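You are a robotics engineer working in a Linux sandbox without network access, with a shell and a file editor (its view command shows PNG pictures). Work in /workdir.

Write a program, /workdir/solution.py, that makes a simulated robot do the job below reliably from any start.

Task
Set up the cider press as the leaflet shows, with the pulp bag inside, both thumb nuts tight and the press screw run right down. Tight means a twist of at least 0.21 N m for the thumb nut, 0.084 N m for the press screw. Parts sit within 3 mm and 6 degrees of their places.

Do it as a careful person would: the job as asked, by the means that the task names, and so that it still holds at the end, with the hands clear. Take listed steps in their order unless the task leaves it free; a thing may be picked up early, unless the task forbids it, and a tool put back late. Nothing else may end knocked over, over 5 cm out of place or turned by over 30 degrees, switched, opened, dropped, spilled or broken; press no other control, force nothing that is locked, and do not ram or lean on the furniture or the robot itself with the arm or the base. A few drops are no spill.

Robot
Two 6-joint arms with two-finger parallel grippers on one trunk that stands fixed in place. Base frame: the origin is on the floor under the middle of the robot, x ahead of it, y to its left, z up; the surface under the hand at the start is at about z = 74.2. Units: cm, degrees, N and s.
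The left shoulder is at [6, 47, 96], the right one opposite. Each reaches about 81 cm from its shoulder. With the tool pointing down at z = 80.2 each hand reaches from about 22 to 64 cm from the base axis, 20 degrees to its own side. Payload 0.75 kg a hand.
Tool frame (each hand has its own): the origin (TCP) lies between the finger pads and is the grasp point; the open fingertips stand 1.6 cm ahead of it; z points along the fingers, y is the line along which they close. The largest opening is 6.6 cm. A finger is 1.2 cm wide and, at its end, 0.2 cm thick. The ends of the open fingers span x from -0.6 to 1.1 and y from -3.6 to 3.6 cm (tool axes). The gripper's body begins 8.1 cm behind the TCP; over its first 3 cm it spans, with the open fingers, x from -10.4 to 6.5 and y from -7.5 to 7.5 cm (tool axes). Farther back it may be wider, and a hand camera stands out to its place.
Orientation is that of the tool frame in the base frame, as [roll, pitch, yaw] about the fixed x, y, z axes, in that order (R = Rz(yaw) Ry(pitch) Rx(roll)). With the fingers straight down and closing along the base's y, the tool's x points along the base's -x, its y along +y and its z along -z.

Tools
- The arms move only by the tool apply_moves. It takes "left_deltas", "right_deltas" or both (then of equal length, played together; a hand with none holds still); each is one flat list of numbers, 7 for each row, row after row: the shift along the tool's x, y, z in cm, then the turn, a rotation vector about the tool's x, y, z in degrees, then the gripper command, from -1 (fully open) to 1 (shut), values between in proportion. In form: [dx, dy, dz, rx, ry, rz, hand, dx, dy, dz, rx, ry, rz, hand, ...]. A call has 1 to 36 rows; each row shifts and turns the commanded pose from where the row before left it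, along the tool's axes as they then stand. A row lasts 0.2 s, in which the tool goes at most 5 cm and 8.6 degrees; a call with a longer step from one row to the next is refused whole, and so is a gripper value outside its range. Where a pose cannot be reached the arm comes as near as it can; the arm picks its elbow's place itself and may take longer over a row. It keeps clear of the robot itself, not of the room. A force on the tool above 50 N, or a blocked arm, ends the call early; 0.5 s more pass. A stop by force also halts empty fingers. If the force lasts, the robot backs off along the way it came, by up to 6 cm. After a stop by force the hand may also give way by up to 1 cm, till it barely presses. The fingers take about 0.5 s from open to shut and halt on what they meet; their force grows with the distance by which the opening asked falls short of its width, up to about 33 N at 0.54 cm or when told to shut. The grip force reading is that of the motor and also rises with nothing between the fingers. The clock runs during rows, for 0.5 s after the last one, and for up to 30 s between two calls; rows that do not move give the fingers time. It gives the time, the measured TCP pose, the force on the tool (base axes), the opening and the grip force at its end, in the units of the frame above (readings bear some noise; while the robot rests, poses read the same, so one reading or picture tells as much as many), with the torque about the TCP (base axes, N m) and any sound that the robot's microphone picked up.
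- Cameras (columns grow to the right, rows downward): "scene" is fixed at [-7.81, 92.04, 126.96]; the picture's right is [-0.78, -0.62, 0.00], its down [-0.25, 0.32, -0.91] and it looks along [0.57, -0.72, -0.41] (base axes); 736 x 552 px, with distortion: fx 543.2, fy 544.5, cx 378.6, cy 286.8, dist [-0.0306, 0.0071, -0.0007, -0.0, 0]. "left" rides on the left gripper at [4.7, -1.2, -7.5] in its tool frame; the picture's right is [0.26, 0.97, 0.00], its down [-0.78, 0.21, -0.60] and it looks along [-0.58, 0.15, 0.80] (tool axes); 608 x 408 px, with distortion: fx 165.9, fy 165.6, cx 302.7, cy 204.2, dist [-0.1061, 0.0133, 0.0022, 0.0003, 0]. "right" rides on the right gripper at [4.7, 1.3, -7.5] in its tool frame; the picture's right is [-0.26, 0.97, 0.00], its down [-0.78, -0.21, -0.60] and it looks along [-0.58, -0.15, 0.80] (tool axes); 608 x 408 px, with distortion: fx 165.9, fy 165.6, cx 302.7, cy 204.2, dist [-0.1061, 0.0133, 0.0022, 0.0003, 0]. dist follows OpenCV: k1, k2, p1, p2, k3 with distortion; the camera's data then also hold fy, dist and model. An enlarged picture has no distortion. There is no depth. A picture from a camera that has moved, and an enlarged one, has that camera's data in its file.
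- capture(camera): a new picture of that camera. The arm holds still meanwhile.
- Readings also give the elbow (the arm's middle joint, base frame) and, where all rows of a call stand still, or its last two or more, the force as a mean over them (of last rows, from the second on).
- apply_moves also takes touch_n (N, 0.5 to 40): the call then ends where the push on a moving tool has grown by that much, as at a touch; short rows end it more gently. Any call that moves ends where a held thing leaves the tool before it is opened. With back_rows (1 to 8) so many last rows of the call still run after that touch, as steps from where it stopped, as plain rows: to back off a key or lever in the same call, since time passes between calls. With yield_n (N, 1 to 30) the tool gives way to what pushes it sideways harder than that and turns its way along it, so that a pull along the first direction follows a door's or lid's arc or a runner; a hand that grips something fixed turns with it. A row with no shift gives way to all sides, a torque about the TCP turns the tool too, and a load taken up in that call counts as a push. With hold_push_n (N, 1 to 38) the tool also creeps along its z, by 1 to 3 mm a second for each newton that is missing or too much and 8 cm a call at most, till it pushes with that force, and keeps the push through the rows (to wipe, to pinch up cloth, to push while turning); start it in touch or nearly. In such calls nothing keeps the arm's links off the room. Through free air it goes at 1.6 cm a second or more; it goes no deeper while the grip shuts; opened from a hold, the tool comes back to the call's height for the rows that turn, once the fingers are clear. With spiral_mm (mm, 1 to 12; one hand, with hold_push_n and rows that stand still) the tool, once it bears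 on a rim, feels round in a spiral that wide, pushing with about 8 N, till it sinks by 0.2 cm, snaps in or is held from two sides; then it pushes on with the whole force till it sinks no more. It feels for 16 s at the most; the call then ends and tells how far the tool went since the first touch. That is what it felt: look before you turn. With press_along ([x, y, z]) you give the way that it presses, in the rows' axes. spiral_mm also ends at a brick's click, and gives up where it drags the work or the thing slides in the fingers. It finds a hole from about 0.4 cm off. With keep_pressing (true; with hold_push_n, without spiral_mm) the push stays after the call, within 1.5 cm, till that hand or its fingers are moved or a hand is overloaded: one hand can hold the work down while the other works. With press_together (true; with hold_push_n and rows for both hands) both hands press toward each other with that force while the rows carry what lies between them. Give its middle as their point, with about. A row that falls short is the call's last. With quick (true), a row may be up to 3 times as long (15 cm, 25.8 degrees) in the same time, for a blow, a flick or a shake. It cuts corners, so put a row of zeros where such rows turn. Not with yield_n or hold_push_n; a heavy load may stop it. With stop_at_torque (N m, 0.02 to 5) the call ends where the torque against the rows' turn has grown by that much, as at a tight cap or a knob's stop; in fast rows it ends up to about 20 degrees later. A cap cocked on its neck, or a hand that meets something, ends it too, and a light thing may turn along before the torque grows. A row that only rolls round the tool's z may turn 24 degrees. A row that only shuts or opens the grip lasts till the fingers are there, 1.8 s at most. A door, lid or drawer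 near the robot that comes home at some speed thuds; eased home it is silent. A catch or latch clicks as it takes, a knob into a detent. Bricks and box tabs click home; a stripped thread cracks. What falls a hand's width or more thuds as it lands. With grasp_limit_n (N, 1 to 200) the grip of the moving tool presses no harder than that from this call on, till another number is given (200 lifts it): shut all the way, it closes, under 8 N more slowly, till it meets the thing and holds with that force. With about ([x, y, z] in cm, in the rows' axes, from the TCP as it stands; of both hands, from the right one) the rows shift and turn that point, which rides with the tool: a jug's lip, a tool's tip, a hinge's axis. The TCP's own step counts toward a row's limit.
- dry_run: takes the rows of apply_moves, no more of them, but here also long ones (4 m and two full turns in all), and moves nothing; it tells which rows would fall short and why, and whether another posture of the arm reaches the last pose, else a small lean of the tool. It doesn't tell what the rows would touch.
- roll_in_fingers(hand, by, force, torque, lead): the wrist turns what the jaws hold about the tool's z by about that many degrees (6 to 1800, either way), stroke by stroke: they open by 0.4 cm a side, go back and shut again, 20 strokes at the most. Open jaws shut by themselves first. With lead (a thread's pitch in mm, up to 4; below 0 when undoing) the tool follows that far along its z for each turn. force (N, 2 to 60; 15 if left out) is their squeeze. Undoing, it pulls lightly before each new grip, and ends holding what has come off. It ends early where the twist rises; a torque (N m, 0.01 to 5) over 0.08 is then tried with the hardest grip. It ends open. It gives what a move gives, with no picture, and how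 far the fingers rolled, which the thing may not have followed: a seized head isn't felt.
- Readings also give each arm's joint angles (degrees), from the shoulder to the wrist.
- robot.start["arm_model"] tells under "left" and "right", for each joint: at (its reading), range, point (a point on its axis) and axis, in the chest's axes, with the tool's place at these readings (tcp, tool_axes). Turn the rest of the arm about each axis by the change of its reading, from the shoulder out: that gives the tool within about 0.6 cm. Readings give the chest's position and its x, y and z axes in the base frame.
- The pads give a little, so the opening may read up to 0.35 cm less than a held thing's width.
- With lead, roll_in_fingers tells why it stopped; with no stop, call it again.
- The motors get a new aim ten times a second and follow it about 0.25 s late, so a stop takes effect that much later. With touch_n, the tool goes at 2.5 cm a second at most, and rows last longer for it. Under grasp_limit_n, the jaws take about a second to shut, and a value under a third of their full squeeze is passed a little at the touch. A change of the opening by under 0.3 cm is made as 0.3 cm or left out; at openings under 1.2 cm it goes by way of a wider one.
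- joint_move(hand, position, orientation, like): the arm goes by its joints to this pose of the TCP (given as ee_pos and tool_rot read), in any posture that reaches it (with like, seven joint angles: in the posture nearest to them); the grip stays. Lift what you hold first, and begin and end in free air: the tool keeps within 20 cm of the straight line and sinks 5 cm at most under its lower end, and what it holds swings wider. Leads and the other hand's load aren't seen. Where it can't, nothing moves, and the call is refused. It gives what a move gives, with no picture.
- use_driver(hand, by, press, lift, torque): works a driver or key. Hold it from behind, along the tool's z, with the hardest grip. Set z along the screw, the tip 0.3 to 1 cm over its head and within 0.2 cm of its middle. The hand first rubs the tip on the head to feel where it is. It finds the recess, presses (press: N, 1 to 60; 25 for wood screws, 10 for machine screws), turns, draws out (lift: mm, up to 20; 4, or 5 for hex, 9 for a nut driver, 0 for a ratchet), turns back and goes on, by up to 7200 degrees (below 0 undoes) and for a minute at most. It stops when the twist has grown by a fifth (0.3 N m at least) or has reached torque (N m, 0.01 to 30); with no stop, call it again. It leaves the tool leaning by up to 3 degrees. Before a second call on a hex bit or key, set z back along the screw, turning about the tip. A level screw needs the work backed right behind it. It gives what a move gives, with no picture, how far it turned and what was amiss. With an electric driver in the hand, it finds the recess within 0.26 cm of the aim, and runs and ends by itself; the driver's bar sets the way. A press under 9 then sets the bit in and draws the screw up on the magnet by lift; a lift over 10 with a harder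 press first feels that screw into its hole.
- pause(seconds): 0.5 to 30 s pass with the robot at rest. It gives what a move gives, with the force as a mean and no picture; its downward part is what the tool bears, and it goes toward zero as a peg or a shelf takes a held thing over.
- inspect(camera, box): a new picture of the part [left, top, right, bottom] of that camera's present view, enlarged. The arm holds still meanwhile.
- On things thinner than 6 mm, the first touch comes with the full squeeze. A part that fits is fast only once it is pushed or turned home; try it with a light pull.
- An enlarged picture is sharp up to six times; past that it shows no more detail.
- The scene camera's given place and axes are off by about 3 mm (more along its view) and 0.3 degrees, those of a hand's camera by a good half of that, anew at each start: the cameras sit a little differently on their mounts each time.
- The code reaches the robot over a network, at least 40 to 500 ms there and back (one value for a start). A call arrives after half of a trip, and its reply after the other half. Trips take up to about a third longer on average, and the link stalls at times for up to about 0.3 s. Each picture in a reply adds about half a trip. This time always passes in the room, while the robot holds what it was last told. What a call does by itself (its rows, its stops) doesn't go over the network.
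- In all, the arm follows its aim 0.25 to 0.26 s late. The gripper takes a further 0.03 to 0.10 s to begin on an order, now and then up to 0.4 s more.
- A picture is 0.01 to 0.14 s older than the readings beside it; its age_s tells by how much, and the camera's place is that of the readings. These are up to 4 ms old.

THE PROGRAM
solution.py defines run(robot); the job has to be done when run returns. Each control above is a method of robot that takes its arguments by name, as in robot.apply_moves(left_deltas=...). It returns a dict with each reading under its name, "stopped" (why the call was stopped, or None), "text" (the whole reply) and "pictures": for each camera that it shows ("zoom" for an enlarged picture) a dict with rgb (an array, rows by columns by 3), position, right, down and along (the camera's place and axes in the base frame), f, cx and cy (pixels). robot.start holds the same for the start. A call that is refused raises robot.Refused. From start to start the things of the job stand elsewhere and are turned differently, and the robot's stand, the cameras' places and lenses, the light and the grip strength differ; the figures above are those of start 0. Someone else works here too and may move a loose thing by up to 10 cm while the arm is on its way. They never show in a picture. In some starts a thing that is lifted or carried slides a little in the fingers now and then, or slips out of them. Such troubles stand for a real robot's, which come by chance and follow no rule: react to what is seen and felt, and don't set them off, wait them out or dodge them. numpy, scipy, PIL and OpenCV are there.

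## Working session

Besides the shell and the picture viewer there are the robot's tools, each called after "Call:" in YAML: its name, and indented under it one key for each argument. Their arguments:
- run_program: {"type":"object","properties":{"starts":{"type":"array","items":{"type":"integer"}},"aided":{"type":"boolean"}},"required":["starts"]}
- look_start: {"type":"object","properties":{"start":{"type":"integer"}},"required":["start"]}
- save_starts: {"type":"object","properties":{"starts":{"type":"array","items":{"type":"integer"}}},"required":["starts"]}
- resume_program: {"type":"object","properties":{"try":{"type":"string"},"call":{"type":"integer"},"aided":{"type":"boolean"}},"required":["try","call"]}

Start 0 reads:
time: 0.0
left_ee_pos: [31.22, 16.6, 106.29]
left_tool_rot: [179.2, -0.6, 179.8]
left_wrist_force: [-0.5, 0.1, -0.2]
left_moment: [-0.02, -0.02, 0.03]
left_opening: 6.61
left_grasp_force: 0.3
left_joint angles: [50.3, 7.6, 0.0, 79.9, 0.0, 93.5, 50.1]
left_elbow: [12.29, 39.39, 125.0]
right_ee_pos: [33.4, -11.07, 103.3]
right_tool_rot: [-179.2, -0.6, -179.7]
right_wrist_force: [0.2, 0.5, -1.0]
right_moment: [-0.01, 0.0, -0.01]
right_opening: 6.61
right_grasp_force: 0.1
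right_joint angles: [52.6, 19.3, 0.0, 68.9, 0.0, 92.8, 52.3]
right_elbow: [15.42, -34.6, 122.29]
chest position: [-0.03, -0.01, 96.0]
chest axes: [[1.0, 0.0003, 0.0], [-0.0003, 1.0, 0.0], [0.0, 0.0, 1.0]]
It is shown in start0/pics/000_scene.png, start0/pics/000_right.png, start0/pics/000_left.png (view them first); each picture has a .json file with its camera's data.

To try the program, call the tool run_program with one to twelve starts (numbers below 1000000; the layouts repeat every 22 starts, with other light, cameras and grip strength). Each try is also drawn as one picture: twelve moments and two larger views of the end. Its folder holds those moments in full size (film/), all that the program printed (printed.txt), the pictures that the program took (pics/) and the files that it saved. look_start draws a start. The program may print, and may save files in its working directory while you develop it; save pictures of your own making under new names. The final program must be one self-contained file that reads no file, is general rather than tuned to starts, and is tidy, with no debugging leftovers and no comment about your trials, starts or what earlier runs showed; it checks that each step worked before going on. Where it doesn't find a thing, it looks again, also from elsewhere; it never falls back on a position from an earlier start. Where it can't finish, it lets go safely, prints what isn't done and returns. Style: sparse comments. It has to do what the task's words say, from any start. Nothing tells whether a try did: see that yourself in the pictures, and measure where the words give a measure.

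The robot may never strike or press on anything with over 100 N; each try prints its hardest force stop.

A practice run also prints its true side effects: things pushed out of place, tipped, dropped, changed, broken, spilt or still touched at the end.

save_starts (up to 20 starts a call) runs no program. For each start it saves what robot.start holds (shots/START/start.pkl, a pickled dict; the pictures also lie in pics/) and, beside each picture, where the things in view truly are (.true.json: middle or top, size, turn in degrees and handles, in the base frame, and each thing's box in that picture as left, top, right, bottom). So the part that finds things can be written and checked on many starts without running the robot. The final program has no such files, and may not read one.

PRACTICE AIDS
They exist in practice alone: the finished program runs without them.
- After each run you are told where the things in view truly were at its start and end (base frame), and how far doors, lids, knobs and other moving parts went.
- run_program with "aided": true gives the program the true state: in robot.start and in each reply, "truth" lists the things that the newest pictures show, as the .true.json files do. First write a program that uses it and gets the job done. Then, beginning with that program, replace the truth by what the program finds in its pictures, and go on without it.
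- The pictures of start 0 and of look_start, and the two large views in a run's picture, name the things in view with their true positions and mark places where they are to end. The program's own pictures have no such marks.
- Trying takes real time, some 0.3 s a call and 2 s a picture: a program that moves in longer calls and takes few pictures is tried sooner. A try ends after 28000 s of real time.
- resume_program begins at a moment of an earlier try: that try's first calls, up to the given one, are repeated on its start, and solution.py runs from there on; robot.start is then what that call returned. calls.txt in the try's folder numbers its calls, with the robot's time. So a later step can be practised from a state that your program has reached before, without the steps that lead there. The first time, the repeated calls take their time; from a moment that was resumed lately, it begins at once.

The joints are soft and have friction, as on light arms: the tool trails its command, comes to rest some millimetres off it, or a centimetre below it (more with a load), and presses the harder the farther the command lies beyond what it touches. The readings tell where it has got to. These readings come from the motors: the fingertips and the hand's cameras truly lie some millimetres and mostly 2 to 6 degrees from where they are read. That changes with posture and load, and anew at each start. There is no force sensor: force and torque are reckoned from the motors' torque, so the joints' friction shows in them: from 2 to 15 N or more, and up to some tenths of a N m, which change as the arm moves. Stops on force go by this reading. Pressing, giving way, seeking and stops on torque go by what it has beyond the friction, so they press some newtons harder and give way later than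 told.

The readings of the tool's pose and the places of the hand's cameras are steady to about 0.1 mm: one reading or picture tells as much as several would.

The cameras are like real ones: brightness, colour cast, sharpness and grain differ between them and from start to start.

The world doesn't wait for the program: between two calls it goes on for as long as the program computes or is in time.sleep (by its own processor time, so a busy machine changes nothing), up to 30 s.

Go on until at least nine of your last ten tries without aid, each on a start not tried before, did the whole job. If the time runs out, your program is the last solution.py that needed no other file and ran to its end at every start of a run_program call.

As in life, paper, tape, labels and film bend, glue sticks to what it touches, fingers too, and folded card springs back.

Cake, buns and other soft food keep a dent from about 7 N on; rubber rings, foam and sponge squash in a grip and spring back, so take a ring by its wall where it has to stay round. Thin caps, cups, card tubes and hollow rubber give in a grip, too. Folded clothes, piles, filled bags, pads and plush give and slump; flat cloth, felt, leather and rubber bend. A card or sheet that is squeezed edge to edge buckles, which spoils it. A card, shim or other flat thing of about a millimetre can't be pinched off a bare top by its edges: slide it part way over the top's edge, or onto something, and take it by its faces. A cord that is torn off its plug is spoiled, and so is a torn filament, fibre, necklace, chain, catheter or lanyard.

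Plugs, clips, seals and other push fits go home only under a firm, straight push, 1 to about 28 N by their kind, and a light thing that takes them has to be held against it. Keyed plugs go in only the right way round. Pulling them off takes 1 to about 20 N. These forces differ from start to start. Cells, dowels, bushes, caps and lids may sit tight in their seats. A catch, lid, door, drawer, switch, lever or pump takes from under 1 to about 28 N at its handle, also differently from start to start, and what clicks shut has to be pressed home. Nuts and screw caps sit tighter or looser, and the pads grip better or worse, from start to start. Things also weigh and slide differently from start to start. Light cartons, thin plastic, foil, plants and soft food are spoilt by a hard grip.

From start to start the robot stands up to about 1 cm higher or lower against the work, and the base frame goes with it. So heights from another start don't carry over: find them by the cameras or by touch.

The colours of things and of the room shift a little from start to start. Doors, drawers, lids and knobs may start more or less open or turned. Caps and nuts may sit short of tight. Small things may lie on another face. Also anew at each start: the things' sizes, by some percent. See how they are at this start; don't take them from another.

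```bash
cd /workdir; ls -laR . | head -50; cat start0/pics/*.json; nproc; free -g; python3 -V; python3 -c "import cv2, numpy, scipy; print(cv2.__version__, numpy.__version__, scipy.__version__)"; pip list 2>/dev/null
```

```text
.:
total 16
drwxr-xr-x  4 agent agent 4096 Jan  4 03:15 .
drwxr-xr-x 22 root  root  4096 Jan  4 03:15 ..
drwxr-xr-x  2 agent agent 4096 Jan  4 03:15 pics
drwxr-xr-x  3 agent agent 4096 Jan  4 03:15 start0

./pics:
total 8
drwxr-xr-x 2 agent agent 4096 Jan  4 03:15 .
drwxr-xr-x 4 agent agent 4096 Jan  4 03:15 ..

./start0:
total 12
drwxr-xr-x 3 agent agent 4096 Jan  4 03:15 .
drwxr-xr-x 4 agent agent 4096 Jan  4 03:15 ..
drwxr-xr-x 2 agent agent 4096 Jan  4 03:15 pics

./start0/pics:
total 1336
drwxr-xr-x 2 agent agent   4096 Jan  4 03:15 .
drwxr-xr-x 3 agent agent   4096 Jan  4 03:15 ..
-rw-r--r-- 1 agent agent    272 Jan  1  1970 000_left.json
-rw-r--r-- 1 agent agent 382877 Jan  1  1970 000_left.png
-rw-r--r-- 1 agent agent    274 Jan  1  1970 000_right.json
-rw-r--r-- 1 agent agent 316549 Jan  1  1970 000_right.png
-rw-r--r-- 1 agent agent    268 Jan  1  1970 000_scene.json
-rw-r--r-- 1 agent agent 639533 Jan  1  1970 000_scene.png
{"position": [26.59, 15.29, 113.84], "right": [-0.2539, 0.9671, 0.0159], "down": [0.7832, 0.1959, 0.59], "along": [0.5676, 0.1624, -0.8072], "f": 165.9, "cx": 302.7, "cy": 204.2, "fy": 165.6, "dist": [-0.1061, 0.0133, 0.0022, 0.0003, 0], "model": "radial", "age_s": 0.031}{"position": [28.74, -9.71, 110.89], "right": [0.2501, 0.9681, -0.0165], "down": [0.7842, -0.1925, 0.59], "along": [0.5679, -0.1605, -0.8073], "f": 165.9, "cx": 302.7, "cy": 204.2, "fy": 165.6, "dist": [-0.1061, 0.0133, 0.0022, 0.0003, 0], "model": "radial", "age_s": 0.021}{"position": [-7.81, 92.04, 126.96], "right": [-0.7844, -0.6203, 0.0], "down":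 [-0.253, 0.32, -0.913], "along": [0.5663, -0.7161, -0.408], "f": 543.2, "cx": 378.6, "cy": 286.8, "fy": 544.5, "dist": [-0.0306, 0.0071, -0.0007, -0.0, 0], "model": "radial", "age_s": 0.12}2
               total        used        free      shared  buff/cache   available
Mem:               3           0           3           0           0           3
Swap:              0           0           0
Python 3.13.15
4.12.0 2.3.5 1.16.1
```

View /workdir/start0/pics/000_scene.png

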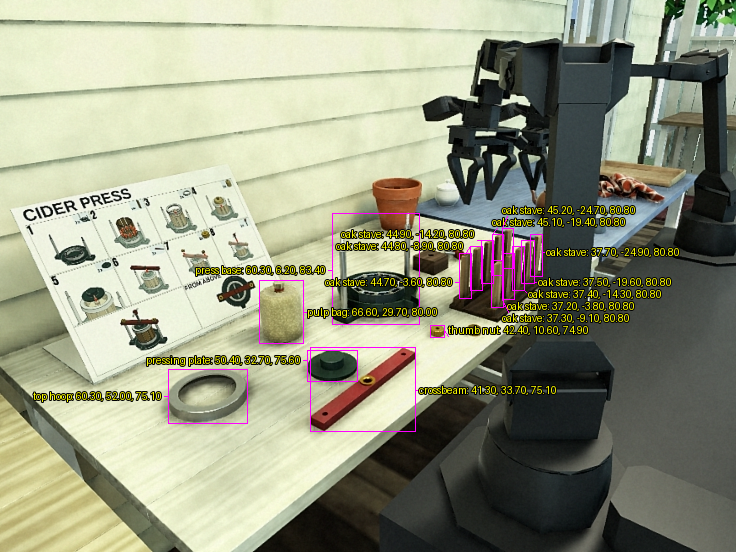

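View /workdir/start0/pics/000_right.png

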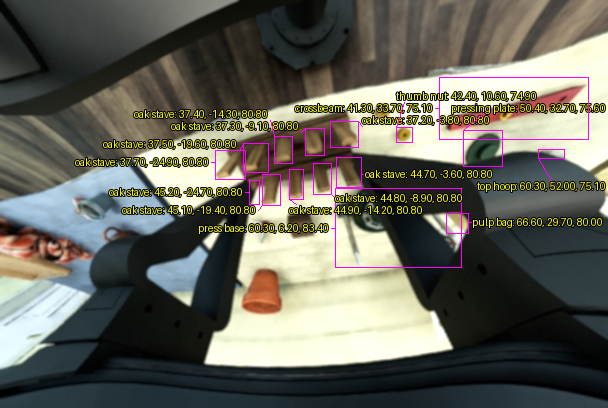

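View /workdir/start0/pics/000_left.png

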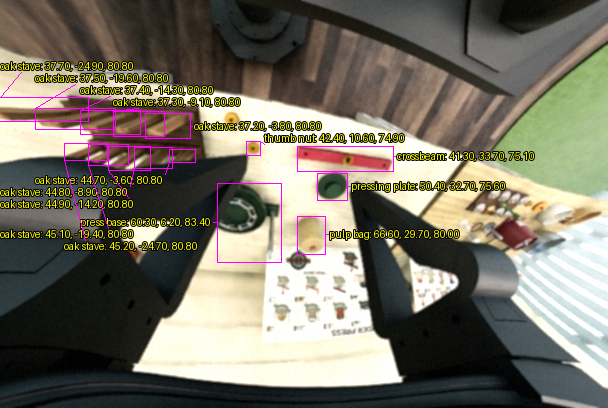

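Call:
save_starts:
  starts: [0,1,2,3,4,5,6,7,8,9,10,11]

```text
shots/0: start.pkl, pics/000_scene.true.json, pics/000_right.true.json, pics/000_left.true.json
shots/1: start.pkl, pics/000_scene.true.json, pics/000_right.true.json, pics/000_left.true.json
shots/2: start.pkl, pics/000_scene.true.json, pics/000_right.true.json, pics/000_left.true.json
shots/3: start.pkl, pics/000_scene.true.json, pics/000_right.true.json, pics/000_left.true.json
shots/4: start.pkl, pics/000_scene.true.json, pics/000_right.true.json, pics/000_left.true.json
shots/5: start.pkl, pics/000_scene.true.json, pics/000_right.true.json, pics/000_left.true.json
shots/6: start.pkl, pics/000_scene.true.json, pics/000_right.true.json, pics/000_left.true.json
shots/7: start.pkl, pics/000_scene.true.json, pics/000_right.true.json, pics/000_left.true.json
shots/8: start.pkl, pics/000_scene.true.json, pics/000_right.true.json, pics/000_left.true.json
shots/9: start.pkl, pics/000_scene.true.json, pics/000_right.true.json, pics/000_left.true.json
shots/10: start.pkl, pics/000_scene.true.json, pics/000_right.true.json, pics/000_left.true.json
shots/11: start.pkl, pics/000_scene.true.json, pics/000_right.true.json, pics/000_left.true.json
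```

```bash
cd /workdir; cat > solution.py <<'EOF'
import pickle, json
import numpy as np, cv2
def run(robot):
    print({k:v for k,v in robot.start.items() if k!='pictures'})
    print(dir(robot))
    for i,box in enumerate([[0,150,280,390],[10,190,140,290],[120,165,250,265],[30,260,160,360],[140,230,270,330],[90,290,200,375],[320,200,440,330],[440,210,560,320],[160,270,320,440],[290,320,450,440]]):
        r=robot.inspect(camera='scene',box=box)
        print(r.keys(), r['text'])
        print({k:v for k,v in r['pictures']['zoom'].items() if k!='rgb'}, r['pictures']['zoom']['rgb'].shape)
EOF
```

```text
(no output)
```

Call:
run_program:
  starts: [0]
  aided: true

```text
start 0: the program ran to its end; ended at 3 s after 10 calls; force stops 0; side effects: none; picture: runs/002_start0/film.png
truly, at the start (base frame, cm): press base middle [60.3, 6.2, 83.4], turned -91.0 degrees; oak stave middle [37.2, -3.8, 80.8], turned -89.0 degrees; oak stave middle [37.3, -9.1, 80.8], turned -89.0 degrees; oak stave middle [37.4, -14.3, 80.8], turned -89.0 degrees; oak stave middle [37.5, -19.6, 80.8], turned -89.0 degrees; oak stave middle [37.7, -24.9, 80.8], turned -89.0 degrees; oak stave middle [44.7, -3.6, 80.8], turned -89.0 degrees; oak stave middle [44.8, -8.9, 80.8], turned -89.0 degrees; oak stave middle [44.9, -14.2, 80.8], turned -89.0 degrees; oak stave middle [45.1, -19.4, 80.8], turned -89.0 degrees; oak stave middle [45.2, -24.7, 80.8], turned -89.0 degrees; top hoop middle [60.3, 52.0, 75.1], turned 32.0 degrees; pulp bag middle [66.6, 29.7, 80.0], turned -49.0 degrees; pressing plate middle [50.4, 32.7, 75.6], turned 7.0 degrees; crossbeam middle [41.3, 33.7, 75.1], turned -88.0 degrees; thumb nut middle [42.4, 10.6, 74.9], turned 137.0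 degrees
truly, at the end (base frame, cm): press base middle [60.3, 6.2, 83.4], turned -91.0 degrees; oak stave middle [37.2, -3.8, 80.8], turned -89.0 degrees; oak stave middle [37.3, -9.1, 80.8], turned -89.0 degrees; oak stave middle [37.4, -14.3, 80.8], turned -89.0 degrees; oak stave middle [37.5, -19.6, 80.8], turned -89.0 degrees; oak stave middle [37.7, -24.9, 80.8], turned -89.0 degrees; oak stave middle [44.7, -3.6, 80.8], turned -89.0 degrees; oak stave middle [44.8, -8.9, 80.8], turned -89.0 degrees; oak stave middle [44.9, -14.2, 80.8], turned -89.0 degrees; oak stave middle [45.1, -19.4, 80.8], turned -89.0 degrees; oak stave middle [45.2, -24.7, 80.8], turned -89.0 degrees; top hoop middle [60.3, 52.0, 75.1], turned 32.0 degrees; pulp bag middle [66.6, 29.7, 80.0], turned -49.0 degrees; pressing plate middle [50.4, 32.7, 75.6], turned 7.0 degrees; crossbeam middle [41.3, 33.7, 75.1], turned -88.0 degrees; thumb nut middle [42.4, 10.6, 74.9], turned 137.0 degrees
.253,  0.32 , -0.913]), 'along': array([ 0.5663, -0.7161, -0.408 ]), 'f': 2961.5, 'cx': 1928.9, 'cy': 146.5, 'age_s': 0.103} (550, 736, 3)
dict_keys(['stopped', 'text', '5.48 times; it has an f, cx and cy of its own', 'truth', 'pictures']) 5.48 times; it has an f, cx and cy of its own
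{'position': array([ -7.81,  92.04, 126.96]), 'right': array([-0.7844, -0.6203,  0.    ]), 'down': array([-0.253,  0.32 , -0.913]), 'along': array([ 0.5663, -0.7161, -0.408 ]), 'f': 2979.1, 'cx': 1324.1, 'cy': 312.0, 'age_s': 0.105} (550, 736, 3)
dict_keys(['stopped', 'text', '6.42 times; it has an f, cx and cy of its own', 'truth', 'pictures']) 6.42 times; it has an f, cx and cy of its own
{'position': array([ -7.81,  92.04, 126.96]), 'right': array([-0.7844, -0.6203,  0.    ]), 'down': array([-0.253,  0.32 , -0.913]), 'along': array([ 0.5663, -0.7161, -0.408 ]), 'f': 3487.4, 'cx': 1878.2, 'cy': -20.8, 'age_s': 0.097} (550, 736, 3)
dict_keys(['stopped', 'text', '4.24 times; it has an f, cx and cy of its own', 'truth', 'pictures']) 4.24 times; it has an f, cx and cy of its own
{'position': array([ -7.81,  92.04, 126.96]), 'right': array([-0.7844, -0.6203,  0.    ]), 'down': array([-0.253,  0.32 , -0.913]), 'along': array([ 0.5663, -0.7161, -0.408 ]), 'f': 2303.7, 'cx': 362.0, 'cy': 367.4, 'age_s': 0.089} (550, 736, 3)
dict_keys(['stopped', 'text', '5.00 times; it has an f, cx and cy of its own', 'truth', 'pictures']) 5.00 times; it has an f, cx and cy of its own
{'position': array([ -7.81,  92.04, 126.96]), 'right': array([-0.7844, -0.6203,  0.    ]), 'down': array([-0.253,  0.32 , -0.913]), 'along': array([ 0.5663, -0.7161, -0.408 ]), 'f': 2714.6, 'cx': -240.5, 'cy': 384.1, 'age_s': 0.091} (550, 736, 3)
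dict_keys(['stopped', 'text', '3.22 times; it has an f, cx and cy of its own', 'truth', 'pictures']) 3.22 times; it has an f, cx and cy of its own
{'position': array([ -7.81,  92.04, 126.96]), 'right': array([-0.7844, -0.6203,  0.    ]), 'down': array([-0.253,  0.32 , -0.913]), 'along': array([ 0.5663, -0.7161, -0.408 ]), 'f': 1749.8, 'cx': 817.1, 'cy': 53.9, 'age_s': 0.124} (550, 736, 3)
dict_keys(['stopped', 'text', '4.58 times; it has an f, cx and cy of its own', 'truth', 'pictures']) 4.58 times; it has an f, cx and cy of its own
{'position': array([ -7.81,  92.04, 126.96]), 'right': array([-0.7844, -0.6203,  0.    ]), 'down': array([-0.253,  0.32 , -0.913]), 'along': array([ 0.5663, -0.7161, -0.408 ]), 'f': 2486.1, 'cx': 407.6, 'cy': -151.9, 'age_s': 0.126} (550, 736, 3)
```

```bash
cd /workdir; ls -R runs | head -60; head -c 9000 runs/002_start0/printed.txt; echo; cat shots/0/pics/000_scene.true.json
```

```text
runs:
002_start0

runs/002_start0:
calls.txt
film
film.png
pics
printed.txt
solution.py

runs/002_start0/film:
00_0s.png
01_0s.png
02_0s.png
03_0s.png
04_0s.png
05_0s.png
06_3s.png
07_3s.png
08_3s.png
09_3s.png
10_3s.png
11_3s.png

runs/002_start0/pics:
000_left.json
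000_left.png
000_right.json
000_right.png
000_scene.json
000_scene.png
001_zoom.json
001_zoom.png
002_zoom.json
002_zoom.png
003_zoom.json
003_zoom.png
004_zoom.json
004_zoom.png
005_zoom.json
005_zoom.png
006_zoom.json
006_zoom.png
007_zoom.json
007_zoom.png
008_zoom.json
008_zoom.png
009_zoom.json
009_zoom.png
010_zoom.json
010_zoom.png
{'stopped': None, 'text': 'time: 0.0\nleft_ee_pos: [31.22, 16.6, 106.29]\nleft_tool_rot: [179.2, -0.6, 179.8]\nleft_wrist_force: [-0.5, 0.1, -0.2]\nleft_moment: [-0.02, -0.02, 0.03]\nleft_opening: 6.61\nleft_grasp_force: 0.3\nleft_joint angles: [50.3, 7.6, 0.0, 79.9, 0.0, 93.5, 50.1]\nleft_elbow: [12.29, 39.39, 125.0]\nright_ee_pos: [33.4, -11.07, 103.3]\nright_tool_rot: [-179.2, -0.6, -179.7]\nright_wrist_force: [0.2, 0.5, -1.0]\nright_moment: [-0.01, 0.0, -0.01]\nright_opening: 6.61\nright_grasp_force: 0.1\nright_joint angles: [52.6, 19.3, 0.0, 68.9, 0.0, 92.8, 52.3]\nright_elbow: [15.42, -34.6, 122.29]\nchest position: [-0.03, -0.01, 96.0]\nchest axes: [[1.0, 0.0003, 0.0], [-0.0003, 1.0, 0.0], [0.0, 0.0, 1.0]]', 'time': 0.0, 'left_ee_pos': [31.22, 16.6, 106.29], 'left_tool_rot': [179.2, -0.6, 179.8], 'left_wrist_force': [-0.5, 0.1, -0.2], 'left_moment': [-0.02, -0.02, 0.03], 'left_opening': 6.61, 'left_grasp_force': 0.3, 'left_joint angles': [50.3, 7.6, 0.0, 79.9, 0.0, 93.5, 50.1], 'left_elbow': [12.29, 39.39, 125.0], 'right_ee_pos': [33.4, -11.07, 103.3], 'right_tool_rot': [-179.2, -0.6, -179.7], 'right_wrist_force': [0.2, 0.5, -1.0], 'right_moment': [-0.01, 0.0, -0.01], 'right_opening': 6.61, 'right_grasp_force': 0.1, 'right_joint angles': [52.6, 19.3, 0.0, 68.9, 0.0, 92.8, 52.3], 'right_elbow': [15.42, -34.6, 122.29], 'chest position': [-0.03, -0.01, 96.0], 'chest axes': [[1.0, 0.0003, 0.0], [-0.0003, 1.0, 0.0], [0.0, 0.0, 1.0]],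 'truth': [{'name': 'press base', 'centre': [60.3, 6.2, 83.4], 'size': [25.4, 19.6, 18.3], 'yaw': -91.0, 'tilt': 0, 'foot_top_z': [74.2, 92.5]}, {'name': 'oak stave', 'centre': [37.2, -3.8, 80.8], 'size': [2.4, 0.9, 11.3], 'yaw': -89.0, 'tilt': 0, 'foot_top_z': [75.2, 86.5]}, {'name': 'oak stave', 'centre': [37.3, -9.1, 80.8], 'size': [2.4, 0.9, 11.3], 'yaw': -89.0, 'tilt': 0, 'foot_top_z': [75.2, 86.5]}, {'name': 'oak stave', 'centre': [37.4, -14.3, 80.8], 'size': [2.4, 0.9, 11.3], 'yaw': -89.0, 'tilt': 0, 'foot_top_z': [75.2, 86.5]}, {'name': 'oak stave', 'centre': [37.5, -19.6, 80.8], 'size': [2.4, 0.9, 11.3], 'yaw': -89.0, 'tilt': 0, 'foot_top_z': [75.2, 86.5]}, {'name': 'oak stave', 'centre': [37.7, -24.9, 80.8], 'size': [2.4, 0.9, 11.3], 'yaw': -89.0, 'tilt': 0, 'foot_top_z': [75.2, 86.5]}, {'name': 'oak stave', 'centre': [44.7, -3.6, 80.8], 'size': [2.4, 0.9, 11.3], 'yaw': -89.0, 'tilt': 0, 'foot_top_z': [75.2, 86.5]}, {'name': 'oak stave', 'centre': [44.8, -8.9, 80.8], 'size': [2.4, 0.9, 11.3], 'yaw': -89.0, 'tilt': 0, 'foot_top_z': [75.2, 86.5]}, {'name': 'oak stave', 'centre': [44.9, -14.2, 80.8], 'size': [2.4, 0.9, 11.3], 'yaw': -89.0, 'tilt': 0, 'foot_top_z': [75.2, 86.5]}, {'name': 'oak stave', 'centre': [45.1, -19.4, 80.8], 'size': [2.4, 0.9, 11.3], 'yaw': -89.0, 'tilt': 0, 'foot_top_z': [75.2, 86.5]}, {'name': 'oak stave', 'centre': [45.2, -24.7, 80.8], 'size': [2.4, 0.9, 11.3], 'yaw': -89.0, 'tilt': 0, 'foot_top_z': [75.2, 86.5]}, {'name': 'top hoop', 'centre': [60.3, 52.0, 75.1], 'size': [12.6, 12.6, 1.8], 'yaw': 32.0, 'tilt': 0, 'foot_top_z': [74.2, 76.0]}, {'name': 'pulp bag', 'centre': [66.6, 29.7, 80.0], 'size': [8.4, 8.4, 11.6], 'yaw': -49.0, 'tilt': 0, 'foot_top_z': [74.2, 85.8]}, {'name': 'pressing plate', 'centre': [50.4, 32.7, 75.6], 'size': [8.9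, 8.9, 2.6], 'yaw': 7.0, 'tilt': 0, 'foot_top_z': [74.2, 76.9]}, {'name': 'crossbeam', 'centre': [41.3, 33.7, 75.1], 'size': [25.4, 2.8, 1.8], 'yaw': -88.0, 'tilt': 0, 'foot_top_z': [74.2, 76.0]}, {'name': 'thumb nut', 'centre': [42.4, 10.6, 74.9], 'size': [2.8, 2.8, 1.3], 'yaw': 137.0, 'tilt': 0, 'foot_top_z': [74.2, 75.6]}], 'arm_model': {'left': {'at': [50.32, 7.59, 0.0, 79.94, 0.0, 93.49, 50.06], 'range': [[-175.0, 175.0], [-104.0, 70.0], [0.0, 0.0], [2.0, 178.0], [-175.0, 175.0], [-105.0, 126.0], [-175.0, 175.0]], 'point': [[6.0, 47.0, -4.8], [6.0, 47.0, 0.0], [6.0, 47.0, 0.0], [12.3, 39.41, 28.95], [25.06, 24.03, 29.81], [31.44, 16.34, 30.25], [31.32, 16.49, 19.77]], 'axis': [[0.0, 0.0, -1.0], [0.7696, 0.6385, 0.0], [0.0, 0.0, 0.0], [0.7696, 0.6385, 0.0], [-0.638, 0.7689, -0.0432], [0.7696, 0.6385, -0.0001], [0.0114, -0.0136, 0.9998]], 'slides': [False, False, False, False, False, False, False], 'tcp': [31.22, 16.61, 10.28], 'tool_axes': [[-0.9999, 0.0036, 0.0107], [0.0037, 0.9999, 0.0136], [-0.0106, 0.0136, -0.9999]]}, 'right': {'at': [52.64, 19.32, 0.0, 68.91, 0.04, 92.8, 52.34], 'range': [[-175.0, 175.0], [-104.0, 70.0], [0.0, 0.0], [2.0, 178.0], [-175.0, 175.0], [-105.0, 126.0], [-175.0, 175.0]], 'point': [[6.0, -47.0, -4.81], [6.0, -47.0, 0.0], [6.0, -47.0, 0.0], [15.43, -34.64, 26.34], [27.56, -18.75, 26.95], [33.63, -10.81, 27.26], [33.51, -10.95, 16.79]], 'axis': [[0.0, 0.0, 1.0], [-0.7949, 0.6068, 0.0], [0.0, 0.0, 0.0], [-0.7949, 0.6068, 0.0], [0.6065, 0.7945, 0.0307], [-0.7949, 0.6068, 0.0008], [-0.0116, -0.0139, -0.9998]], 'slides': [False, False, False, False, False, False, False], 'tcp': [33.4, -11.08, 7.29], 'tool_axes': [[-0.9999, -0.0045, 0.0108], [-0.0046, 0.9999, -0.0138], [-0.0108, -0.0139, -0.9998]]}}}
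['Refused', '__class__', '__copy__', '__deepcopy__', '__delattr__', '__dict__', '__dir__', '__doc__', '__eq__', '__firstlineno__', '__format__', '__ge__', '__getattr__', '__getattribute__', '__getstate__', '__gt__', '__hash__', '__init__', '__init_subclass__', '__le__', '__lt__', '__module__', '__ne__', '__new__', '__reduce__', '__reduce_ex__', '__repr__', '__setattr__', '__sizeof__', '__static_attributes__', '__str__', '__subclasshook__', '__weakref__', '_answer', '_n', 'start']
dict_keys(['stopped', 'text', '2.27 times; it has an f, cx and cy of its own', 'truth', 'pictures']) 2.27 times; it has an f, cx and cy of its own
{'position': array([ -7.81,  92.04, 126.96]), 'right': array([-0.7844, -0.6203,  0.    ]), 'down': array([-0.253,  0.32 , -0.913]), 'along': array([ 0.5663, -0.7161, -0.408 ]), 'f': 1230.4, 'cx': 886.1, 'cy': 313.2, 'age_s': 0.106} (550, 736, 3)
dict_keys(['stopped', 'text', '5.44 times; it has an f, cx and cy of its own', 'truth', 'pictures']) 5.44 times; it has an f, cx and cy of its own
{'position': array([ -7.81,  92.04, 126.96]), 'right': array([-0.7844, -0.6203,  0.    ]), 'down': array([-0.253,  0.32 , -0.913]), 'along': array([ 0.5663, -0.7161, -0.408 ]), 'f': 2956.6, 'cx': 2037.8, 'cy': 531.8, 'age_s': 0.108} (550, 736, 3)
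dict_keys(['stopped', 'text', '5.47 times; it has an f, cx and cy of its own', 'truth', 'pictures']) 5.47 times; it has an f, cx and cy of its own
{'position': array([ -7.81,  92.04, 126.96]), 'right': array([-0.7844, -0.6203,  0.    ]), 'down': array([-0.253,  0.32 , -0.913]), 'along': array([ 0.5663, -0.7161, -0.408 ]), 'f': 2971.6, 'cx': 1433.1, 'cy': 669.4, 'age_s': 0.063} (550, 736, 3)
dict_keys(['stopped', 'text', '5.45 times; it has an f, cx and cy of its own', 'truth', 'pictures']) 5.45 times; it has an f, cx and cy of its own
{'position': array([ -7.81,  92.04, 126.96]), 'right': array([-0.7844, -0.6203,  0.    ]), 'down': array([-0.253,  0.32 , -0.913]), 'along': array([ 0.5663, -0.7161, -0.408 ]), 'f': 2961.5, 'cx': 1928.9, 'cy': 146.5, 'age_s': 0.103} (550, 736, 3)
dict_keys(['stopped', 'text', '5.48 times; it has an f, cx and cy of its own', 'truth', 'pictures']) 5.48 times; it has an f, cx and cy of its own
{'position': array([ -7.81,  92.04, 126.96]), 'right': array([-0.7844, -0.6203,  0.    ]), 'down': array([-0.253,  0.32 , -0.913]), 'along': array([ 0.5663, -0.7161, -0.408 ]), 'f': 2979.1, 'cx': 1324.1, 'cy': 312.0, 'age_s': 0.105} (550, 736, 3)
dict_keys(['stopped', 'text', '6.42 times; it has an f, cx and cy of its own', 'truth', 'pictures']) 6.42 times; it has an f, cx and cy of its own
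{'position': array([ -7.81,  92.04, 126.96]), 'right': array([-0.7844, -0.6203,  0.    ]), 'down': array([-0.253,  0.32 , -0.913]), 'along': array([ 0.5663, -0.7161, -0.408 ]), 'f': 3487.4, 'cx': 1878.2, 'cy': -20.8, 'age_s': 0.097} (550, 736, 3)
dict_keys(['stopped', 'text', '4.24 times; it has an f, cx and cy of its own', 'truth', 'pictures']) 4.24 times; it has an f, cx and cy of its own
{'position': array([ -7.81,  92.04, 126.96]), 'right': array([-0.7844, -0.6203,  0.    ]), 'down': array([-0.253,  0.32 , -0.913]), 'along': array([ 0.5663, -0.7161, -0.408 ]), 'f': 2303.7, 'cx': 362.0, 'cy': 367.4, 'age_s': 0.089} (550, 736, 3)
dict_keys(['stopped', 'text', '5.00 times; it has an f, cx and cy of its own', 'truth', 'pictures']) 5.00 times; it has an f, cx and cy of its own
{'position': array([ -7.81,  92.04, 126.96]), 'right': array([-0.7844, -0.6203,  0.    ]), 'down': array([-0.253,  0.32 , -0.913]), 'along': array([ 0.5663, -0.7161, -0.408 ]), 'f': 2714.6, 'cx': -240.5, 'cy': 384.1, 'age_s': 0.091} (550, 736, 3)
dict_keys(['stopped', 'text', '3.22 times; it has an f, cx and cy of its own', 'truth', 'pictures']) 3.22 times; it has an f, cx and cy of its own
{'position': array([ -7.81,  92.04, 126.96]), 'right': array([-0.7844, -0.6203,  0.    ]), 'down': array([-0.253,  0.32 , -0.913]), 'along': array([ 0.5663, -0.7161, -0.408 ]), 'f': 1749.8, 'cx': 817
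{"time_s": 0.0, "things": [{"name": "press base", "centre": [60.3, 6.2, 83.4], "size": [25.4, 19.6, 18.3], "yaw": -91.0, "tilt": 0, "foot_top_z": [74.2, 92.5], "box": [332, 213, 419, 324]}, {"name": "oak stave", "centre": [37.2, -3.8, 80.8], "size": [2.4, 0.9, 11.3], "yaw": -89.0, "tilt": 0, "foot_top_z": [75.2, 86.5], "box": [491, 260, 503, 307]}, {"name": "oak stave", "centre": [37.3, -9.1, 80.8], "size": [2.4, 0.9, 11.3], "yaw": -89.0, "tilt": 0, "foot_top_z": [75.2, 86.5], "box": [502, 253, 514, 299]}, {"name": "oak stave", "centre": [37.4, -14.3, 80.8], "size": [2.4, 0.9, 11.3], "yaw": -89.0, "tilt": 0, "foot_top_z": [75.2, 86.5], "box": [512, 246, 524, 290]}, {"name": "oak stave", "centre": [37.5, -19.6, 80.8], "size": [2.4, 0.9, 11.3], "yaw": -89.0, "tilt": 0, "foot_top_z": [75.2, 86.5], "box": [521, 240, 534, 283]}, {"name": "oak stave", "centre": [37.7, -24.9, 80.8], "size": [2.4, 0.9, 11.3], "yaw": -89.0, "tilt": 0, "foot_top_z": [75.2, 86.5], "box": [530, 234, 542, 276]}, {"name": "oak stave", "centre": [44.7, -3.6, 80.8], "size": [2.4, 0.9, 11.3], "yaw": -89.0, "tilt": 0, "foot_top_z": [75.2, 86.5], "box": [459, 253, 471, 298]}, {"name": "oak stave", "centre": [44.8, -8.9, 80.8], "size": [2.4, 0.9, 11.3], "yaw": -89.0, "tilt": 0, "foot_top_z": [75.2, 86.5], "box": [470, 246, 482, 290]}, {"name": "oak stave", "centre": [44.9, -14.2, 80.8], "size": [2.4, 0.9, 11.3], "yaw": -89.0, "tilt": 0, "foot_top_z": [75.2, 86.5], "box": [481, 240, 493, 283]}, {"name": "oak stave", "centre": [45.1, -19.4, 80.8], "size": [2.4, 0.9, 11.3], "yaw": -89.0, "tilt": 0, "foot_top_z": [75.2, 86.5], "box": [492, 234, 503, 275]}, {"name": "oak stave", "centre": [45.2, -24.7, 80.8], "size": [2.4, 0.9, 11.3], "yaw": -89.0, "tilt": 0, "foot_top_z": [75.2, 86.5], "box": [502, 228, 513, 268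]}, {"name": "top hoop", "centre": [60.3, 52.0, 75.1], "size": [12.6, 12.6, 1.8], "yaw": 32.0, "tilt": 0, "foot_top_z": [74.2, 76.0], "box": [168, 369, 247, 423]}, {"name": "pulp bag", "centre": [66.6, 29.7, 80.0], "size": [8.4, 8.4, 11.6], "yaw": -49.0, "tilt": 0, "foot_top_z": [74.2, 85.8], "box": [259, 280, 303, 343]}, {"name": "pressing plate", "centre": [50.4, 32.7, 75.6], "size": [8.9, 8.9, 2.6], "yaw": 7.0, "tilt": 0, "foot_top_z": [74.2, 76.9], "box": [307, 350, 357, 381]}, {"name": "crossbeam", "centre": [41.3, 33.7, 75.1], "size": [25.4, 2.8, 1.8], "yaw": -88.0, "tilt": 0, "foot_top_z": [74.2, 76.0], "box": [310, 347, 415, 431]}, {"name": "thumb nut", "centre": [42.4, 10.6, 74.9], "size": [2.8, 2.8, 1.3], "yaw": 137.0, "tilt": 0, "foot_top_z": [74.2, 75.6], "box": [430, 325, 444, 337]}]}
```

View /workdir/runs/002_start0/pics/001_zoom.png

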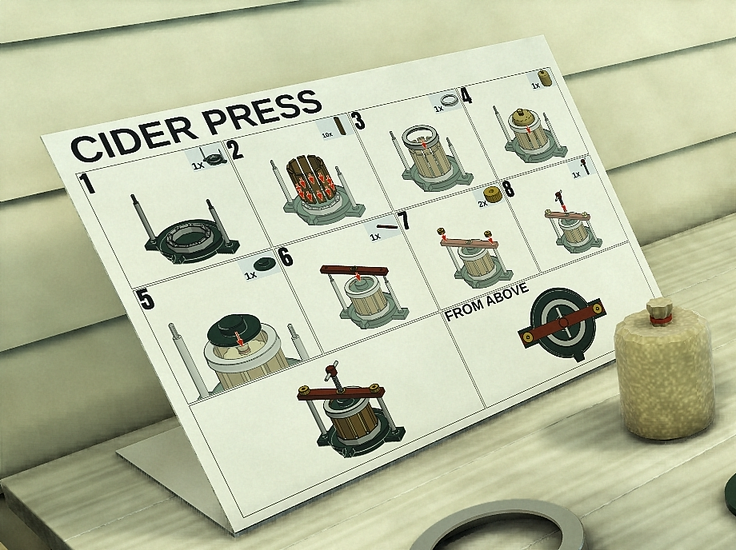

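View /workdir/runs/002_start0/pics/002_zoom.png

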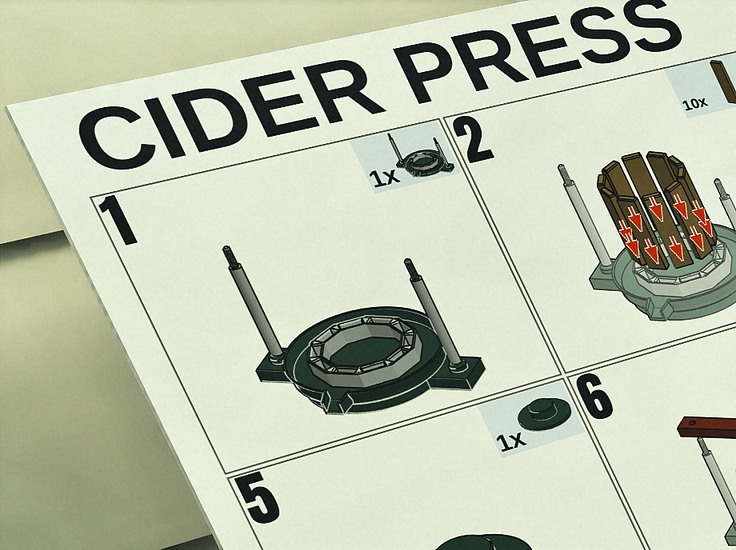

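View /workdir/runs/002_start0/pics/003_zoom.png

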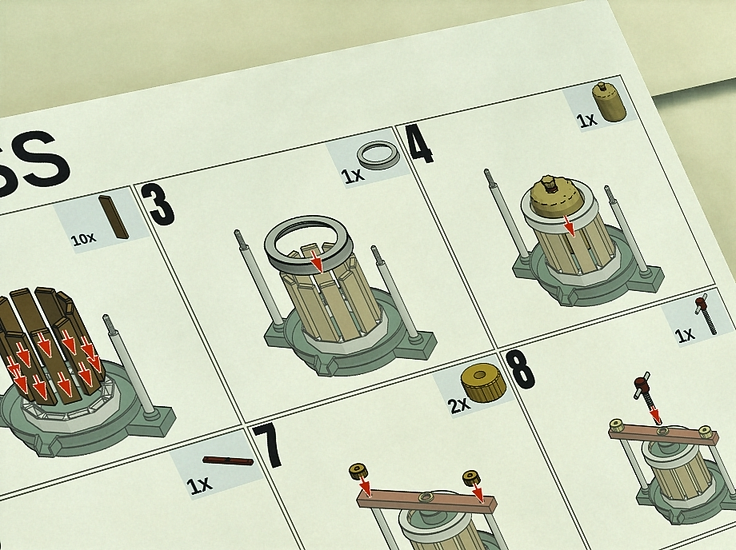

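View /workdir/runs/002_start0/pics/005_zoom.png

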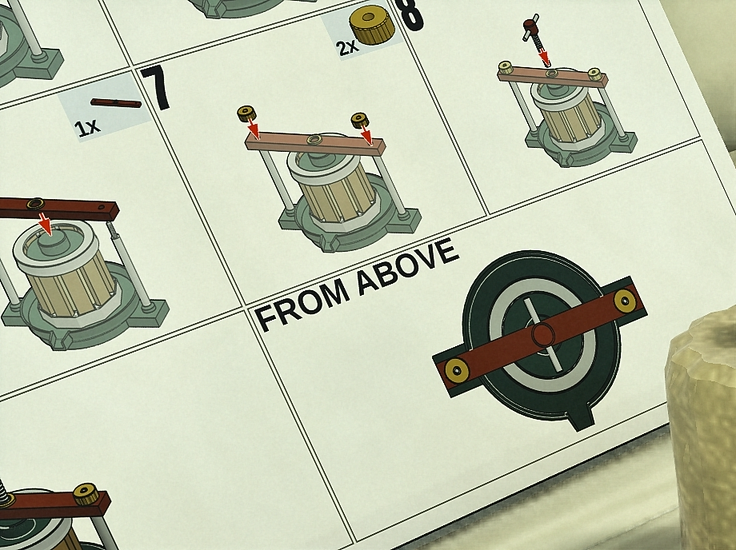

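View /workdir/runs/002_start0/pics/006_zoom.png

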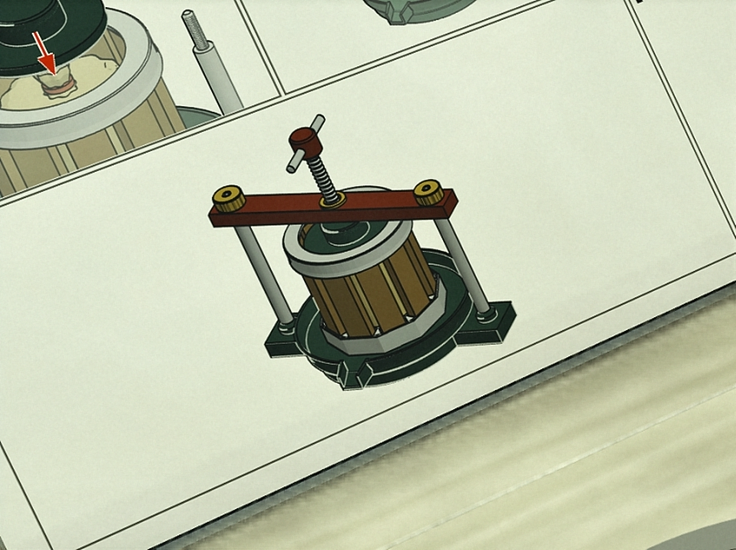

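View /workdir/runs/002_start0/pics/007_zoom.png

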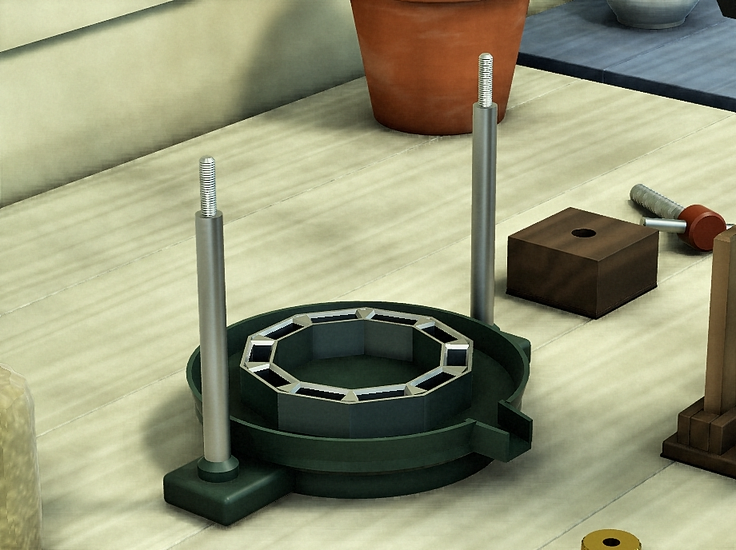

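View /workdir/runs/002_start0/pics/008_zoom.png

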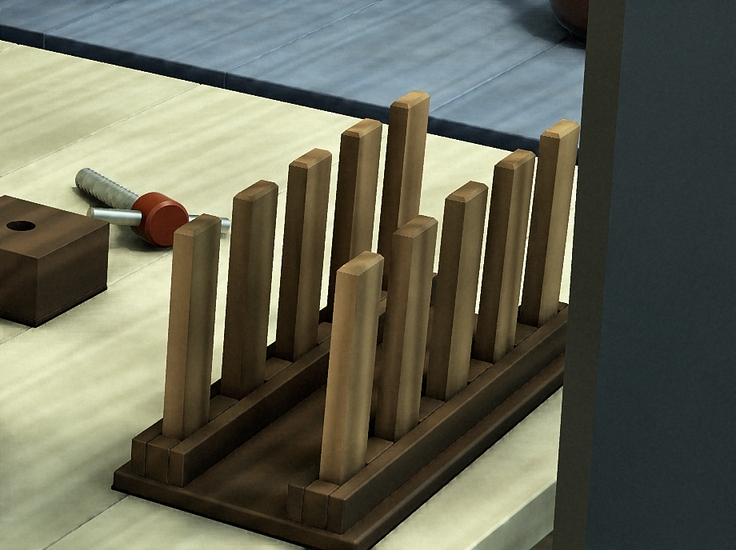

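View /workdir/runs/002_start0/pics/009_zoom.png

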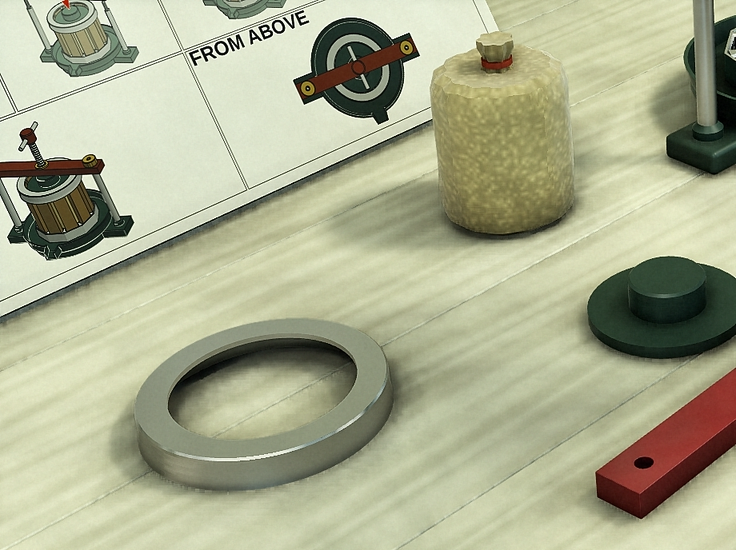

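View /workdir/runs/002_start0/pics/010_zoom.png

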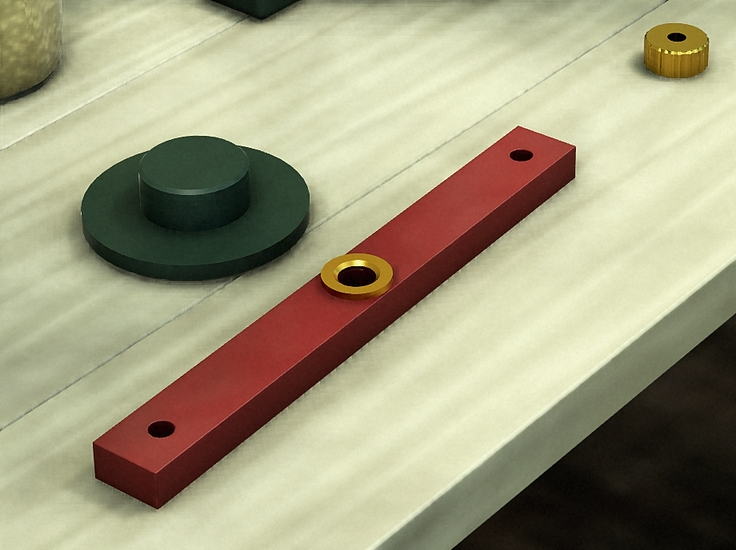

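View /workdir/runs/002_start0/film.png

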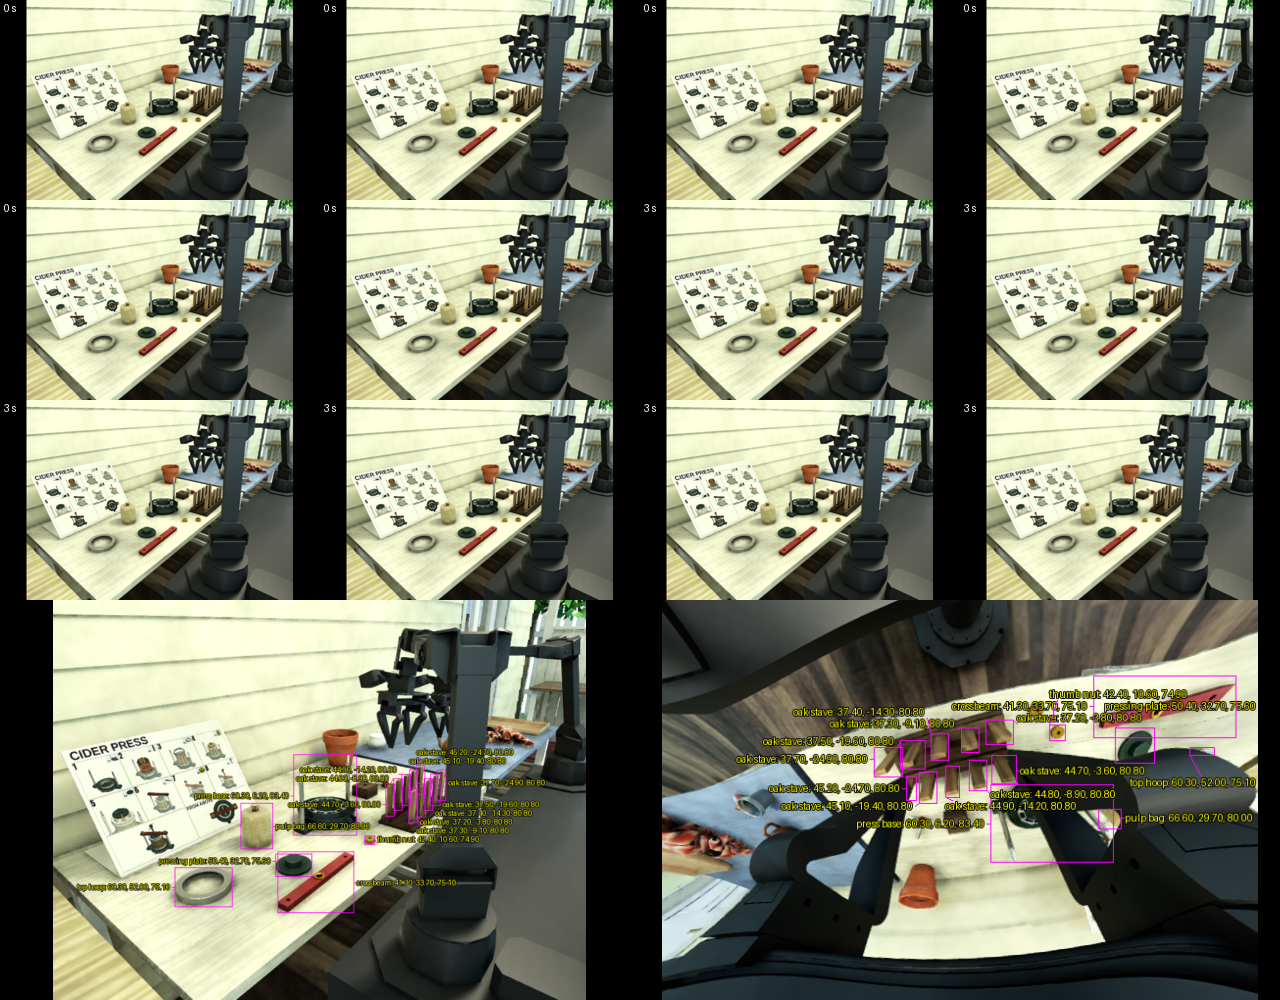

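```bash
cd /workdir; mkdir -p tmp; python3 - <<'EOF'
import pickle, json, numpy as np, cv2
for k in range(3):
    ims=[]
    for s in range(4*k,4*k+4):
        d=pickle.load(open(f'shots/{s}/start.pkl','rb'))
        ims.append(d['pictures']['scene']['rgb'][:,:,::-1])
    cv2.imwrite(f'tmp/sc{k}.png', np.vstack([np.hstack(ims[:2]),np.hstack(ims[2:])]))
for s in range(12):
    d=pickle.load(open(f'shots/{s}/start.pkl','rb'))
    print('---',s, d['left_ee_pos'], d['right_ee_pos'], d['chest position'], {k:v for k,v in d['pictures']['scene'].items() if k in('position','along','f')})
    seen=[]
    for c in ['scene','left','right']:
        for t in json.load(open(f'shots/{s}/pics/000_{c}.true.json'))['things']:
            t.pop('box')
            if t not in seen: seen.append(t)
    st=[t for t in seen if t['name']=='oak stave']
    print('staves',len(st),st[0]['centre'],st[-1]['centre'],st[0]['size'],st[0]['yaw'],st[0]['foot_top_z'])
    for t in seen:
        if t['name']!='oak stave': print('  ',t['name'],t['centre'],t['size'],t['yaw'],t['tilt'],t['foot_top_z'], {k:v for k,v in t.items() if k not in ('name','centre','size','yaw','tilt','foot_top_z')})
EOF
```

```text
--- 0 [31.22, 16.6, 106.29] [33.4, -11.07, 103.3] [-0.03, -0.01, 96.0] {'position': array([ -7.81,  92.04, 126.96]), 'along': array([ 0.5663, -0.7161, -0.408 ]), 'f': 543.2}Traceback (most recent call last):
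  File "<stdin>", line 14, in <module>
KeyError: 'box'
```

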